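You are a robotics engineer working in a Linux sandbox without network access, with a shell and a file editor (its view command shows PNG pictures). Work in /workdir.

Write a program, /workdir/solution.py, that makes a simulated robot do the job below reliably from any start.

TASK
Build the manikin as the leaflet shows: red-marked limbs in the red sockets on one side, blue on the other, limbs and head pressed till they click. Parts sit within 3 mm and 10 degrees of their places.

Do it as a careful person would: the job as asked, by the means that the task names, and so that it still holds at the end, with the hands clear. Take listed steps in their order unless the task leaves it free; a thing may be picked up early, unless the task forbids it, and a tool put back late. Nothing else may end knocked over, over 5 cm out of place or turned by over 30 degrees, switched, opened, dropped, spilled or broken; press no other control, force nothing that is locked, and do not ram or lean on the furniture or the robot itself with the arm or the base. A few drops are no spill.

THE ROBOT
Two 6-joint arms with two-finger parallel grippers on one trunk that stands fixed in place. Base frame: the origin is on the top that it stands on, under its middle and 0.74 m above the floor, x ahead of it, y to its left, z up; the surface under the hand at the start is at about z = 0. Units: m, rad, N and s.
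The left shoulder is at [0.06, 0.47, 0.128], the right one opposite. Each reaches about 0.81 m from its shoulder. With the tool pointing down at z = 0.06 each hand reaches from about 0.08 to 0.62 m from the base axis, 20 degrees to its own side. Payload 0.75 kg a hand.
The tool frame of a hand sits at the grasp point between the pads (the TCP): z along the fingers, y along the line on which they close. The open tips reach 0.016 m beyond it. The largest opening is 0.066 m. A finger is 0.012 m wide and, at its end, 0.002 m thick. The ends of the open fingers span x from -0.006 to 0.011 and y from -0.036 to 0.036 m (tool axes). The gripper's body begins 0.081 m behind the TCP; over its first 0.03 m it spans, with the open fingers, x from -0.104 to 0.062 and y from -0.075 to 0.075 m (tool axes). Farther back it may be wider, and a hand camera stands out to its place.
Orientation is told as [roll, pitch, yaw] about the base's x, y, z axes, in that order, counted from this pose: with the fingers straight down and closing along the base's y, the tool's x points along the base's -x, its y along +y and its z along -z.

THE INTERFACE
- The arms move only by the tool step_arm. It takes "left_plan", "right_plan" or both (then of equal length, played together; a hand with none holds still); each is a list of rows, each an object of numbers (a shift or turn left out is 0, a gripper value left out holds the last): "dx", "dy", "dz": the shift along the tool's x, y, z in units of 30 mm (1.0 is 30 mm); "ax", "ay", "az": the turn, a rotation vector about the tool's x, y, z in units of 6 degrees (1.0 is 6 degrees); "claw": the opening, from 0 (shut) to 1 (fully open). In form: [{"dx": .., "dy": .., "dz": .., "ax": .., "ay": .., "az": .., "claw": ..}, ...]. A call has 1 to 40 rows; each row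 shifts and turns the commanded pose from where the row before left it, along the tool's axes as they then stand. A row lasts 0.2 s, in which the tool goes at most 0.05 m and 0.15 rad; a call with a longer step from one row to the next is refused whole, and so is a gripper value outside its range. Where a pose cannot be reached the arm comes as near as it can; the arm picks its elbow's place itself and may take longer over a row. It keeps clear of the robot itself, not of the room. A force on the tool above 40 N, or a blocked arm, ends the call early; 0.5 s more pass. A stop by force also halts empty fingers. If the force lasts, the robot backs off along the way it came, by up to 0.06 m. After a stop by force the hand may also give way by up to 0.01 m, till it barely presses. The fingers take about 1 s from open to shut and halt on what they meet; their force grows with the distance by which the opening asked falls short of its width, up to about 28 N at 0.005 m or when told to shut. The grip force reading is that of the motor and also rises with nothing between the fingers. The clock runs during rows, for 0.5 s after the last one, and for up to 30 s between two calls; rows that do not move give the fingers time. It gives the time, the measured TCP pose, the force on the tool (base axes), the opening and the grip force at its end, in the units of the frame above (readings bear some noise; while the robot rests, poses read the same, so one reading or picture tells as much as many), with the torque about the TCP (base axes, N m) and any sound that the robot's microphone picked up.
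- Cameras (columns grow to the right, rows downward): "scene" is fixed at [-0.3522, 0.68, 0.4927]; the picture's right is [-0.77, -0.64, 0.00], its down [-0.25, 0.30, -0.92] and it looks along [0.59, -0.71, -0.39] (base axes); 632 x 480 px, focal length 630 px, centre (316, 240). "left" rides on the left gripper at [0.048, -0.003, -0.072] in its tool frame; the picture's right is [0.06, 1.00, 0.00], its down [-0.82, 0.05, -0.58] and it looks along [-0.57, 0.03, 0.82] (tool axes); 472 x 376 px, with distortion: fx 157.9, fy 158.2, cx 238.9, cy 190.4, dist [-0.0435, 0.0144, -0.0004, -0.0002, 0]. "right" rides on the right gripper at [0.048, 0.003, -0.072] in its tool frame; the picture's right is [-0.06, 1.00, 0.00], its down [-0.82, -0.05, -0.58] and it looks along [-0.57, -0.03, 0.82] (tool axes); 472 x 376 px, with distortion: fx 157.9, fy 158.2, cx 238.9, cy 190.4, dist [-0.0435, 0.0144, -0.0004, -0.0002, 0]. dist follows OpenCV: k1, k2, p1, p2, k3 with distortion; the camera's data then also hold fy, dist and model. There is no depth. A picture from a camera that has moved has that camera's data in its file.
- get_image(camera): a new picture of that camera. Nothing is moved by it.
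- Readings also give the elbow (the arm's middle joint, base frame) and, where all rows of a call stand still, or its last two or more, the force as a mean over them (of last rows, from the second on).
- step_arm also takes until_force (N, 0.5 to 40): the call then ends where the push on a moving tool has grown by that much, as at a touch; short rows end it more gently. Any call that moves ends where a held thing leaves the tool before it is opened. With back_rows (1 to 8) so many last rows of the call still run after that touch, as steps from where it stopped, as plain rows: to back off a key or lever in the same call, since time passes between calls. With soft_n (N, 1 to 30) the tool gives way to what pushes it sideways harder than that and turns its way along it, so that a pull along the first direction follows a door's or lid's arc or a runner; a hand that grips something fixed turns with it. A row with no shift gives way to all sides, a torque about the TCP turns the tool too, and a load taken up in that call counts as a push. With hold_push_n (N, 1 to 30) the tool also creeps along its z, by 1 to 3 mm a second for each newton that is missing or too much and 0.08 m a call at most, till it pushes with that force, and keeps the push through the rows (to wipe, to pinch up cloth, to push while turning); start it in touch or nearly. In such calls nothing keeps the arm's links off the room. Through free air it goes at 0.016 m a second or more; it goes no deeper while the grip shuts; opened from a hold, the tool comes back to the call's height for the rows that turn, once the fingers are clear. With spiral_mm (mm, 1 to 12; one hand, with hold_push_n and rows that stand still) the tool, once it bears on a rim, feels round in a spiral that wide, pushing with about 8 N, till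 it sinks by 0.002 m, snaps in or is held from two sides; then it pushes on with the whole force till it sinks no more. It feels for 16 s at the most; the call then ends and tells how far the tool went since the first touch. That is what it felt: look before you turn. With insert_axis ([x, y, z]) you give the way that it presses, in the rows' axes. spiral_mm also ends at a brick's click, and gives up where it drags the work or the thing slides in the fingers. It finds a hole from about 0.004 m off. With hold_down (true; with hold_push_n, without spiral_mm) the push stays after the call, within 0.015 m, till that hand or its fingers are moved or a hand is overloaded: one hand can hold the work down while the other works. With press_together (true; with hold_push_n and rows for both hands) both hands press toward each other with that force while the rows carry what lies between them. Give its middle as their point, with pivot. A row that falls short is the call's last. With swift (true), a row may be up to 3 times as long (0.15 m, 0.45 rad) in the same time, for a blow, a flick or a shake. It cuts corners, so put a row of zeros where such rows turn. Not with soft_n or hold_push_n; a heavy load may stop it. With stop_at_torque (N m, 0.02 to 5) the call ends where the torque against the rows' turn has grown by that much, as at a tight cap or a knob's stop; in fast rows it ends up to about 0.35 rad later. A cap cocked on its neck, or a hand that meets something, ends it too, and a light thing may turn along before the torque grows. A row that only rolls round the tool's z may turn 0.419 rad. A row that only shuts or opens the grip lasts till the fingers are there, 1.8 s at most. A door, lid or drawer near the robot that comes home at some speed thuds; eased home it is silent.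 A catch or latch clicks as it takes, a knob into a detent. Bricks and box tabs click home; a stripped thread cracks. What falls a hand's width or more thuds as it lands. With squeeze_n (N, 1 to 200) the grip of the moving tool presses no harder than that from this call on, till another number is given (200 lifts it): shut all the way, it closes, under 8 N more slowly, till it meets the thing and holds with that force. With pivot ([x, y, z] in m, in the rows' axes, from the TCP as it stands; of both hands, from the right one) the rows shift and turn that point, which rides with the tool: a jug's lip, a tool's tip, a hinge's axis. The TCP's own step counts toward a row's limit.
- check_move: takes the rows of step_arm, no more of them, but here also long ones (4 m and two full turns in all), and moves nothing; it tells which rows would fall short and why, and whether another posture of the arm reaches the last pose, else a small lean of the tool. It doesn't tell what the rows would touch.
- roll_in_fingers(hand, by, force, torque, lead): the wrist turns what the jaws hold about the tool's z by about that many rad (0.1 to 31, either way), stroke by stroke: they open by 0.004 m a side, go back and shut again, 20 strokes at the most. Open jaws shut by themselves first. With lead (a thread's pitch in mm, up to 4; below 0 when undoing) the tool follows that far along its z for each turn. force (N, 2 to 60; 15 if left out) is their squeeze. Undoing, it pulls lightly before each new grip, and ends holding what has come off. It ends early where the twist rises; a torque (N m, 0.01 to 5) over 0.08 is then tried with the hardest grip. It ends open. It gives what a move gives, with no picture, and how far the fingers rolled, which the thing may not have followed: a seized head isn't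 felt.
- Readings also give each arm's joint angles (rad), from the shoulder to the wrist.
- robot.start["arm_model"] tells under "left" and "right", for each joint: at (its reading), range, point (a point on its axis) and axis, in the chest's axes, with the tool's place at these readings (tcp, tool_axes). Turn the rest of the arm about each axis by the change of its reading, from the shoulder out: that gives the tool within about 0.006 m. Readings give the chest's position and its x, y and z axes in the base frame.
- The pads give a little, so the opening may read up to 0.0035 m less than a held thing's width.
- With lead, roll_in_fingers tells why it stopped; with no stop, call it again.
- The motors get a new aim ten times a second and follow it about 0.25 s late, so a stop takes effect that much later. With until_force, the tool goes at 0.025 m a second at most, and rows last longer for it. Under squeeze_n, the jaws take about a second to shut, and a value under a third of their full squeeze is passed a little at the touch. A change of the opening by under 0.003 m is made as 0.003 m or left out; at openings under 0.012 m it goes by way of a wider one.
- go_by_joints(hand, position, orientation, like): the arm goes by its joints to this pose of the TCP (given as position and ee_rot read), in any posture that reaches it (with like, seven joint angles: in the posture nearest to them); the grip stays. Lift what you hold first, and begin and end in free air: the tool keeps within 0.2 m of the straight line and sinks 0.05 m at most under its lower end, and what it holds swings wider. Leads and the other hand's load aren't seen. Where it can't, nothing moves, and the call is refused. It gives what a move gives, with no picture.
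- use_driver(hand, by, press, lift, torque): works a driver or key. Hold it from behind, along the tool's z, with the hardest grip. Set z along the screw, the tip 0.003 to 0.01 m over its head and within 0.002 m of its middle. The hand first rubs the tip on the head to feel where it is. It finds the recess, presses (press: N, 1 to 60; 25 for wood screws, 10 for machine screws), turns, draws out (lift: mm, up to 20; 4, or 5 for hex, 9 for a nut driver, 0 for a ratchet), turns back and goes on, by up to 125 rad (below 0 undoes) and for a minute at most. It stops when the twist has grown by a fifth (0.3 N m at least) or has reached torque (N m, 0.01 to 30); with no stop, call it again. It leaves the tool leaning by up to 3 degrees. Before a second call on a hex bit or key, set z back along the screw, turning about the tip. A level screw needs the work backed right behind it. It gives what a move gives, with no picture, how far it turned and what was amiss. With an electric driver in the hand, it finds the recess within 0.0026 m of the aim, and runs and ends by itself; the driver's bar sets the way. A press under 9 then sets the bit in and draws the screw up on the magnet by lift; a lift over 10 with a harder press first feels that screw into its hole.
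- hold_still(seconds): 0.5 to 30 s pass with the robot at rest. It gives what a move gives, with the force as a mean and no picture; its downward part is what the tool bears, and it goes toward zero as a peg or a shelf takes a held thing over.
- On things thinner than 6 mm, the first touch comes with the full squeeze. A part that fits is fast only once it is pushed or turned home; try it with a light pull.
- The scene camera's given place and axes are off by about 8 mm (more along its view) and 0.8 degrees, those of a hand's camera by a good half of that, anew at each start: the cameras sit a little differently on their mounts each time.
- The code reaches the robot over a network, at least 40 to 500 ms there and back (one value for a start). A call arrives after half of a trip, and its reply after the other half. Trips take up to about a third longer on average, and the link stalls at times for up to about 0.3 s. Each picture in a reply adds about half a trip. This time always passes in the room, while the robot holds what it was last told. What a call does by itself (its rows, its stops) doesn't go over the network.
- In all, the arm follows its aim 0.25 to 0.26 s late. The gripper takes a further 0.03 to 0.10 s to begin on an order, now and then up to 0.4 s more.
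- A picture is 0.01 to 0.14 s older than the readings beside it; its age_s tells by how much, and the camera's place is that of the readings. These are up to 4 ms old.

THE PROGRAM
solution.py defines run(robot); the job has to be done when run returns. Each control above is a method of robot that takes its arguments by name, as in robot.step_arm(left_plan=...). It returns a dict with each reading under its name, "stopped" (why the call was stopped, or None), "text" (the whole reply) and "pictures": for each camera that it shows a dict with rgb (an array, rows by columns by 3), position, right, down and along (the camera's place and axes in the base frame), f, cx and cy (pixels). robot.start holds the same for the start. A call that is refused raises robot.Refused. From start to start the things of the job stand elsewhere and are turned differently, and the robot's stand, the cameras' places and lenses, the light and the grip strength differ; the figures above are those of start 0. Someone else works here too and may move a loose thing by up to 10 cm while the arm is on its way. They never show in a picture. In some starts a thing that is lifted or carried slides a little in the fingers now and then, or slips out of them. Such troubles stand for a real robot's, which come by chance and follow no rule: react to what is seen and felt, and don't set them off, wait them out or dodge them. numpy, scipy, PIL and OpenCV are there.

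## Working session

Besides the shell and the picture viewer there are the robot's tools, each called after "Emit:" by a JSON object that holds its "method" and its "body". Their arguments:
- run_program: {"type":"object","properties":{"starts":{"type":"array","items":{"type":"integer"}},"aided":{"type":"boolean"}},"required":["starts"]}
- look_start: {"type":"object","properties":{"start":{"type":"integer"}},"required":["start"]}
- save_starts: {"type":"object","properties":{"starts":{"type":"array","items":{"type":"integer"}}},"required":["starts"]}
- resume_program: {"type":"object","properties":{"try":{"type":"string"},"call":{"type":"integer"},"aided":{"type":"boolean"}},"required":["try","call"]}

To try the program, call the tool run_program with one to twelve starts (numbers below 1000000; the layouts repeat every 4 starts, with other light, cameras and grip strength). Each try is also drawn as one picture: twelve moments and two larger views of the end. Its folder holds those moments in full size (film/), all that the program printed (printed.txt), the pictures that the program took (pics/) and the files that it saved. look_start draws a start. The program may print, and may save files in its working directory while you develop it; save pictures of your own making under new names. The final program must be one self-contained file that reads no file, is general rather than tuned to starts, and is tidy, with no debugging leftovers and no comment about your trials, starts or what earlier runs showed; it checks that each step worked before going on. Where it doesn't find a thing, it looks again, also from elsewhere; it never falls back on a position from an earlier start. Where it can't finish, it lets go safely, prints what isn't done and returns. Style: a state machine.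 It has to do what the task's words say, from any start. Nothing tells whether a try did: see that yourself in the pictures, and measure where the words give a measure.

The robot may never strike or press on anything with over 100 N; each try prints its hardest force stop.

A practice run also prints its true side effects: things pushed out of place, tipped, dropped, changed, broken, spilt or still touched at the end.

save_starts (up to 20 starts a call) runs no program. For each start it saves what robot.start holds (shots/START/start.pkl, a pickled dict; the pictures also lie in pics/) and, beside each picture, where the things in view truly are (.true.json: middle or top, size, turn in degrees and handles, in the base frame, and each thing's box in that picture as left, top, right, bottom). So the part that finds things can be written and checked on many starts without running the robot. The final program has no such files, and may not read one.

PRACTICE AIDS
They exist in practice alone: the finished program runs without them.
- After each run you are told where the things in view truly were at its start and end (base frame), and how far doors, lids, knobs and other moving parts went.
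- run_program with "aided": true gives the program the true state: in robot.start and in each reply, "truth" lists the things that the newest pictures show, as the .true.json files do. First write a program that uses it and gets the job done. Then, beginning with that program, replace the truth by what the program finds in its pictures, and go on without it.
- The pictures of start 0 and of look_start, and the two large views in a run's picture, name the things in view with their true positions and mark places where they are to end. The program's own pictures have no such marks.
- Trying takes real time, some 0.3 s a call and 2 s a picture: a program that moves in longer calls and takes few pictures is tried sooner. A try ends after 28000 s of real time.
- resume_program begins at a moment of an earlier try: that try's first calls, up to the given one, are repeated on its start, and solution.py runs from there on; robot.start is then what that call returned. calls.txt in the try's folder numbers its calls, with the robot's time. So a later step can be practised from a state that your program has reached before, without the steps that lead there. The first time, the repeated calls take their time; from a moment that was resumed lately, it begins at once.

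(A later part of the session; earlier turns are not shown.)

View /workdir/v/m.png

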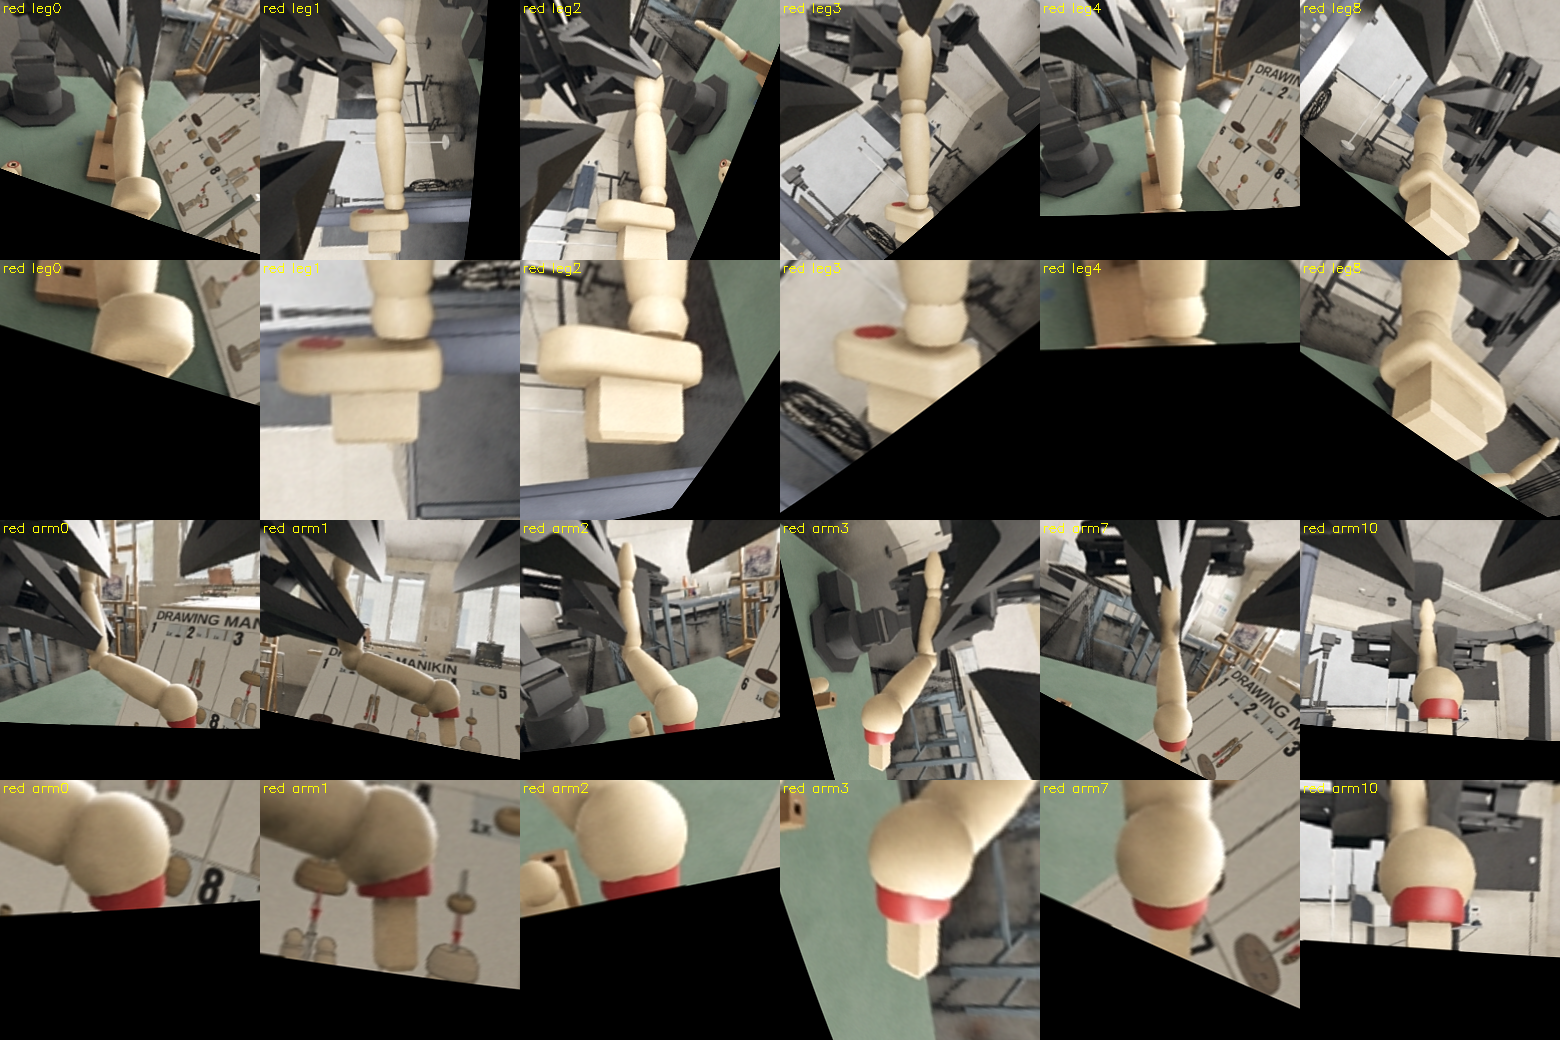

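```bash
cd /workdir && ls && wc -l src/* *.py && cat src/10_geometry.py src/15_shapes.py src/17_models.py
```

```text
__pycache__
ba.py
build.py
cal2.pkl
cal6.pkl
dev.py
dv.py
ex1.py
ex2.pkl
ex2.py
ex3.py
ex3l.pkl
ex3r.pkl
ex4.pkl
ex4.py
fake.py
fitm.py
fitshape.py
fr.py
fr2.py
gm.py
gp.py
kin.py
manikin.py
mod.py
ov.py
pics
runs
sag.py
shape.pkl
shape2.pkl
shots
shp.py
solution.py
src
start0
tcal.py
v
   147 src/10_geometry.py
    84 src/15_shapes.py
    99 src/17_models.py
   227 src/20_camera.py
   132 src/25_fit.py
   105 src/30_arm.py
    94 src/35_plan.py
    69 src/40_grasp.py
    38 src/45_look.py
    81 ba.py
     4 build.py
   106 dev.py
   123 dv.py
     5 ex1.py
    13 ex2.py
    35 ex3.py
    35 ex4.py
    14 fake.py
    36 fitm.py
    72 fitshape.py
    30 fr.py
    13 fr2.py
    10 gm.py
    21 gp.py
    54 kin.py
   995 manikin.py
    29 mod.py
    25 ov.py
    31 sag.py
    41 shp.py
    12 solution.py
    25 tcal.py
  2805 total
from copy import copy
from functools import lru_cache

import cv2
import numpy as np
from scipy import ndimage, sparse
from scipy.spatial import ConvexHull, cKDTree
from scipy.spatial.transform import Rotation

SIDES = ("left", "right")
DEG = np.pi / 180
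UP = np.array([0.0, 0.0, 1.0])
TOOL_DOWN = np.diag([-1.0, 1.0, -1.0])


# ---------------------------------------------------------------- geometry

def rot(vector):
    return cv2.Rodrigues(np.asarray(vector, float))[0]


def rotvec(matrix):
    return Rotation.from_matrix(matrix).as_rotvec()


def pose(position=(0, 0, 0), rotation=np.eye(3)):
    T = np.eye(4)
    T[:3, :3], T[:3, 3] = rotation, position
    return T


def flat_pose(x, y, z, yaw):
    return pose((x, y, z), rot(UP * yaw))


def inv(T):
    return pose(-T[:3, :3].T @ T[:3, 3], T[:3, :3].T)


def apply(T, points):
    return np.asarray(points) @ T[:3, :3].T + T[:3, 3]


def nudged(T, step):
    """T shifted by step[:3] and turned in its place by step[3:], in the outer frame."""
    return pose(T[:3, 3] + step[:3], rot(step[3:]) @ T[:3, :3])


def shifted(T, shift):
    return pose(T[:3, 3] + shift, T[:3, :3])


def gap(A, B):
    """The step that nudges B onto A."""
    return np.r_[A[:3, 3] - B[:3, 3], rotvec(A[:3, :3] @ B[:3, :3].T)]


def between(A, B, share):
    return nudged(A, share * gap(B, A))


def norm(vectors):
    return np.linalg.norm(vectors, axis=-1)


def unit(vectors):
    vectors = np.asarray(vectors, float)
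    return vectors / np.maximum(norm(vectors), 1e-12)[..., None]


def wrap(angle):
    return (angle + np.pi) % (2 * np.pi) - np.pi


def bearing(vector):
    return np.arctan2(vector[1], vector[0])


def tilt_of(T):
    return np.arccos(np.clip(T[2, 2], -1, 1))


def aim(heading, tilt, roll=0.0):
    """Tool axes with the fingers swung from straight down towards a heading."""
    return Rotation.from_euler("xyz", [roll, -tilt, heading]).as_matrix() @ TOOL_DOWN


def axes_matrix(axes):
    u, _, vt = np.linalg.svd(np.array(axes, float).T)
    return u @ vt


class Chain:
    """Kinematics of one arm, in the base frame."""

    def __init__(self, start, side):
        model = start["arm_model"][side]
        chest = pose(np.round(start["chest position"], 3), axes_matrix(start["chest axes"]))
        self.used = [i for i, axis in enumerate(model["axis"]) if any(axis)]
        at, axis, point, limits = (np.array(model[key])[self.used]
                                   for key in ("at", "axis", "point", "range"))
        self.at, self.limits = at, limits
        self.axes, self.points = unit(axis) @ chest[:3, :3].T, apply(chest, point)
        self.tool = chest @ pose(model["tcp"], axes_matrix(model["tool_axes"]))
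        self.upright = self.forward(np.zeros(6))

    def forward(self, q):
        """The tool's pose, and a point on each joint's axis with that axis."""
        R, t = np.eye(3), np.zeros(3)
        points, axes = np.empty((6, 3)), np.empty((6, 3))
        for i in range(6):
            points[i], axes[i] = R @ self.points[i] + t, R @ self.axes[i]
            R = R @ rot(self.axes[i] * (q[i] - self.at[i]))
            t = points[i] - R @ self.points[i]
        return pose(t, R) @ self.tool, points, axes

    def jacobian(self, q):
        T, points, axes = self.forward(q)
        return T, np.vstack([np.cross(axes, T[:3, 3] - points).T, axes.T])

    def solve(self, target, q):
        """Joint angles near q that reach the target, or None."""
        for _ in range(30):
            T, J = self.jacobian(q)
            error = gap(target, T)
            if np.abs(error).max() < 2e-5:
                return q
            step = np.linalg.solve(J.T @ J + 1e-5 * np.eye(6), J.T @ error)
            q = q + step * min(1.0, 0.4 / np.abs(step).max())
        return None

    def postures(self, target):
        """Roughly the joint angles that reach the target with the elbow up, for both ways of the wrist."""
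        tool, points, axes = self.upright
        wrist = target[:3, 3] - norm(tool[:3, 3] - points[4]) * target[:3, 2] - points[1]
        upper, fore, span = norm(points[2] - points[1]), norm(points[4] - points[2]), norm(wrist)
        if not 0.1 < span < upper + fore:
            return []
        lean = np.arctan2(norm(wrist[:2]), wrist[2])
        upper_lean = lean - np.arccos((upper ** 2 + span ** 2 - fore ** 2) / (2 * upper * span))
        fore_lean = lean + np.arccos((fore ** 2 + span ** 2 - upper ** 2) / (2 * fore * span))
        shoulder = upper_lean - np.arctan2(*(points[2] - points[1])[[0, 2]])
        R = (rot(UP * bearing(wrist)) @ rot((0, fore_lean, 0))).T @ target[:3, :3]
        roll, bend, spin = bearing(R[:, 2]), np.arccos(np.clip(R[2, 2], -1, 1)), np.arctan2(R[2, 1], -R[2, 0])
        signs = np.sign(axes.sum(1))
        return [wrap(signs * (bearing(wrist), shoulder, fore_lean - shoulder, roll + flip, bend * np.cos(flip), spin + flip))
                for flip in (0, np.pi)]


# ---------------------------------------------------------------- convex solids

class Solid:
    """A convex body of one material."""

    def __init__(self, vertices, material):
        self.vertices, self.material = np.asarray(vertices, float), material
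        hull = ConvexHull(self.vertices)
        self.facets = hull.equations
        self.planes = self.facets[np.unique(self.facets.round(6), axis=0, return_index=True)[1]]
        this, corner = np.nonzero(hull.neighbors > np.arange(len(self.facets))[:, None])
        self.edge_facets = np.c_[this, hull.neighbors[this, corner]]
        self.edges = np.c_[hull.simplices[this, (corner + 1) % 3], hull.simplices[this, (corner + 2) % 3]]
        self.middle = (self.vertices.min(0) + self.vertices.max(0)) / 2
        self.radius = norm(self.vertices - self.middle).max()

    def distance(self, points):
        """A lower bound of the distance of each point; below zero inside."""
        return (points @ self.planes[:, :3].T + self.planes[:, 3]).max(-1)

    def outline(self, eye, spacing):
        """Points on the outline seen from the eye, an angle of spacing apart, with outward normals."""
        front = (self.facets[:, :3] @ eye + self.facets[:, 3] > 0)[self.edge_facets]
        ends = self.edges[front[:, 0] != front[:, 1]]
        a, b = self.vertices[ends[:, 0]], self.vertices[ends[:, 1]]
        normals = np.cross(unit(a - eye), unit(b - eye))
        spans = norm(normals) / spacing
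        normals = unit(normals) * np.sign((normals * (a - self.vertices.mean(0))).sum(1))[:, None]
        total = np.cumsum(spans)
        marks = np.arange(0.5, spans.sum())
        k = np.searchsorted(total, marks)
        share = ((total[k] - marks) / spans[k])[:, None]
        return a[k] + share * (b[k] - a[k]), normals[k]

    def entry(self, eye, directions):
        """How far each unit ray from the eye runs till it enters; infinite if it misses."""
        out = np.full(len(directions), np.inf)
        near = np.flatnonzero(norm(np.cross(directions, self.middle - eye)) < self.radius)
        if len(near):
            slope = directions[near] @ self.planes[:, :3].T + 1e-12
            run = -(self.planes[:, :3] @ eye + self.planes[:, 3]) / slope
            enter, leave = np.where(slope < 0, run, 0).max(1), np.where(slope > 0, run, np.inf).min(1)
            out[near] = np.where(enter < leave, enter, np.inf)
        return out

    @lru_cache(200)
    def surface(self, spacing):
        """Points that cover the surface."""
        a, b = self.vertices[self.edges[:, 0]], self.vertices[self.edges[:, 1]]
        shares = np.linspace(0, 1, int(norm(b - a).max() / spacing) + 2)[:, None, None]
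        axes = [np.arange(low, high + spacing, spacing) for low, high in zip(self.vertices.min(0), self.vertices.max(0))]
        grid = np.stack(np.meshgrid(*axes), -1).reshape(-1, 3)
        heights = grid @ self.planes[:, :3].T + self.planes[:, 3]
        depth = heights.max(1)
        skin = (grid - depth[:, None] * self.planes[heights.argmax(1), :3])[(depth <= 0) & (depth > -spacing)]
        points = np.vstack([(a + shares * (b - a)).reshape(-1, 3), skin])
        return points[np.unique(np.round(points / spacing), axis=0, return_index=True)[1]]


def loft(rings, at=(0, 0, 0), sides=24):
    """Vertices of a stack of ellipses, each given as (z, radius) or (z, x radius, y radius)."""
    turn = np.arange(sides) * 2 * np.pi / sides
    return np.vstack([np.c_[ring[1] * np.cos(turn), ring[-1] * np.sin(turn), np.full(sides, ring[0])]
                      for ring in rings]) + at


def block(slices, at=(0, 0, 0)):
    """Vertices of a stack of rectangles, each given as (z, half length in x, half length in y)."""
    return np.array([(i * x, j * y, z) for z, x, y in slices for i in (-1, 1) for j in (-1, 1)], float) + at


def ball(centre, radius):
    return loft([(radius * np.sin(a), radius * np.cos(a)) for a in np.linspace(-80, 80, 9) * DEG], centre, 18)


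def barrel(start, end, rings):
    """Vertices of a loft along the line from start to end; a ring's z is its share of that line."""
    line = np.subtract(end, start)
    z = unit(line)
    x = unit(np.cross([0, 1, 0], z))
    body = loft([(ring[0] * norm(line), *ring[1:]) for ring in rings], sides=18)
    return body @ np.array([x, np.cross(z, x), z]) + start


# ---------------------------------------------------------------- the shapes of the job, in millimetres
# A part's frame has x towards the manikin's blue side, y towards its back and z up.

def solids(*pieces):
    return [Solid(np.asarray(vertices) / 1000, material) for vertices, material in pieces]


def patch(x, y, z, half_x, half_y):
    return block([(z - 0.1, half_x, half_y), (z + 0.1, half_x, half_y)], (x, y, 0))


def disc(x, y, z, radius):
    return loft([(z - 0.1, radius), (z + 0.1, radius)], (x, y, 0), 18)


def cuboid(x, y, z):
    return [(a, b, c) for a in x for b in y for c in z]


def leg_shape(ankle, knee, hip, colour):
    toe = [(8.2 * np.cos(a), -14.9 - 5.5 * np.sin(a)) for a in np.linspace(0, np.pi, 7)]
    sole = toe + [(-8.2, 10.7), (8.2, 10.7), (-6.2, 12.7), (6.2, 12.7)]
    return solids(([(x, y, z) for x, y in sole for z in (0, 8)], "wood"),
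                  (ball(ankle, 6), "wood"), (ball(knee, 8.4), "wood"), (ball(hip, 10.6), "wood"),
                  (barrel(ankle, knee, [(0.06, 5.3), (0.35, 7.8), (0.68, 10.2), (0.93, 8.8)]), "wood"),
                  (barrel(knee, hip, [(0.07, 8.4), (0.35, 10.6), (0.68, 12.7), (0.88, 10.8)]), "wood"),
                  (disc(0, -11.7, 8.1, 4.4), colour))


def arm_shape(shoulder, elbow, wrist, tip, colour):
    return solids((loft([(0, 6.8), (5.7, 6.8)], sides=18), colour),
                  (ball(shoulder, 9.7), "wood"), (ball(elbow, 6.5), "wood"), (ball(wrist, 4.9), "wood"),
                  (barrel(shoulder, elbow, [(0.15, 7.2), (0.38, 8.3), (0.65, 7.4), (0.93, 5.9)]), "wood"),
                  (barrel(elbow, wrist, [(0.07, 6.1), (0.3, 7.3), (0.62, 6.4), (0.94, 4.6)]), "wood"),
                  (barrel(wrist, tip, [(0.1, 4), (0.45, 7), (1, 3.2)]), "wood"))


def holder_shape(post):
    return solids((block([(0, 75, 35), (19, 75, 35)]), "holder"),
                  (block([(19, 8.6, 12), (105, 8.6, 12)], (post, 0, 0)), "holder"))


SHAPES = {
    "stand": solids((loft([(0, 69.8), (15.5, 69.8), (18.5, 66.7)], sides=48), "base"),
                    (block([(18.5, 2.5, 2.5), (295, 2.5, 2.5), (297, 1.5, 1.5)]), "metal"),
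                    (loft([(160, 5.5), (165, 5.5)], sides=18), "metal"),
                    (patch(-19.1, -4.6, 18.5, 4.7, 8.7), "hole"), (patch(34.2, -12.4, 18.5, 4.7, 8.7), "hole"),
                    (disc(-18.9, -37.7, 18.5, 5), "red"), (disc(33.7, -45.8, 18.5, 5), "blue")),
    "red holder": holder_shape(-40),
    "blue holder": holder_shape(40),
    "red leg": leg_shape((0.3, 5.9, 6.2), (-0.1, 2.3, 68.3), (0.6, 2.6, 127.8), "red"),
    "blue leg": leg_shape((0.2, 6.8, 8.5), (-3.6, -6.5, 72.8), (-14.8, 13.1, 127.9), "blue"),
    "pelvis": solids((loft([(0, 27.9, 17.9), (7, 32.8, 20.4), (19, 30.8, 19.2), (32, 23.9, 14.9)]), "wood"),
                     (patch(0, 0, 32, 3.2, 3.2), "hole")),
    "waist": solids((loft([(0, 12.5), (4.5, 16.5), (9, 17.3), (13.5, 16.5), (18, 12.5)]), "wood"),
                    (disc(0, 0, 18, 4.3), "hole")),
    "chest": solids((loft([(0, 24.5, 11.4), (14.9, 33.5, 17), (29.8, 40.2, 20.2), (42.5, 43.3, 21.7)]), "wood"),
                    (loft([(42.5, 21, 20), (49.5, 20, 19), (54, 15, 14), (58, 8, 8)]), "wood"),
                    (disc(-33, 0, 42.5, 9), "red"), (disc(33, 0, 42.5, 9), "blue")),
    "neck": solids((loft([(0, 7.4), (3, 9.8), (12, 10.2), (15, 8.9)]), "wood"), (disc(0, 0, 15, 4.3), "hole")),
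    "head": solids((loft([(0, 10.2), (5, 13.4), (13, 15.8), (22, 16.5), (30, 14.8), (36, 10.5), (40, 1.7)]), "wood")),
    "red arm": arm_shape((-1.5, -0.1, 9.9), (-50, 0.3, 29.3), (-61.2, 0.4, 75.8), (-59.2, 0.4, 102.5), "red"),
    "blue arm": arm_shape((8.2, -1.3, 9.8), (52.8, 0.9, -17.1), (48.8, -10.5, -63.5), (45.9, -17.7, -89), "blue"),
}

# The hand in its tool frame; a finger as it stands when shut, on the side of +y.
FINGER = solids((cuboid((-0.5, 10), (0.5, 2.5), [16]) + cuboid((-20, 21), (5.5, 22), [-41]), "robot"),
                (cuboid((-20, 21), (5.5, 22), [-41]) + cuboid((-27, 32), (7, 25), (-52, -62))
                 + cuboid((-20, 23), (7, 25), [-81]), "robot"))
PALM = solids((cuboid((-22, 26), (-75, 75), (-105, -80)), "robot"),
              (cuboid((-38, 31), (-28, 28), (-165, -90)), "robot"),
              (cuboid((-106, -38), (-22, 22), (-140, -84)), "robot"))
HAND_CAMERA = solids((cuboid((26, 62), (-12, 12), (-92, -68)), "robot"))
TRUNK = solids((loft([(0, 48), (55, 48), (110, 38)]), "robot"),
               (barrel((0, 0, 80), (-260, 0, 700), [(0, 24), (1, 24)]), "robot"))


class Thing:
    """Solids that move as one, and where they are believed to be."""

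    def __init__(self, name, shape, where=None, spacing=0.004):
        self.name, self.solids, self.pose, self.spacing = name, shape, where, spacing

    def at(self, where):
        return Thing(self.name, self.solids, where, self.spacing)

    def skin(self):
        """Points all over it, in its own frame."""
        return np.vstack([solid.surface(self.spacing) for solid in self.solids])


def finger_poses(opening):
    return [pose((0, sign * opening / 2, 0), np.diag([1, sign, 1])) for sign in (1, -1)]


def hand_things(tool, opening):
    return [Thing("finger", FINGER, tool @ T, 0.008) for T in finger_poses(opening)] + [Thing("palm", PALM, tool, 0.012)]
```

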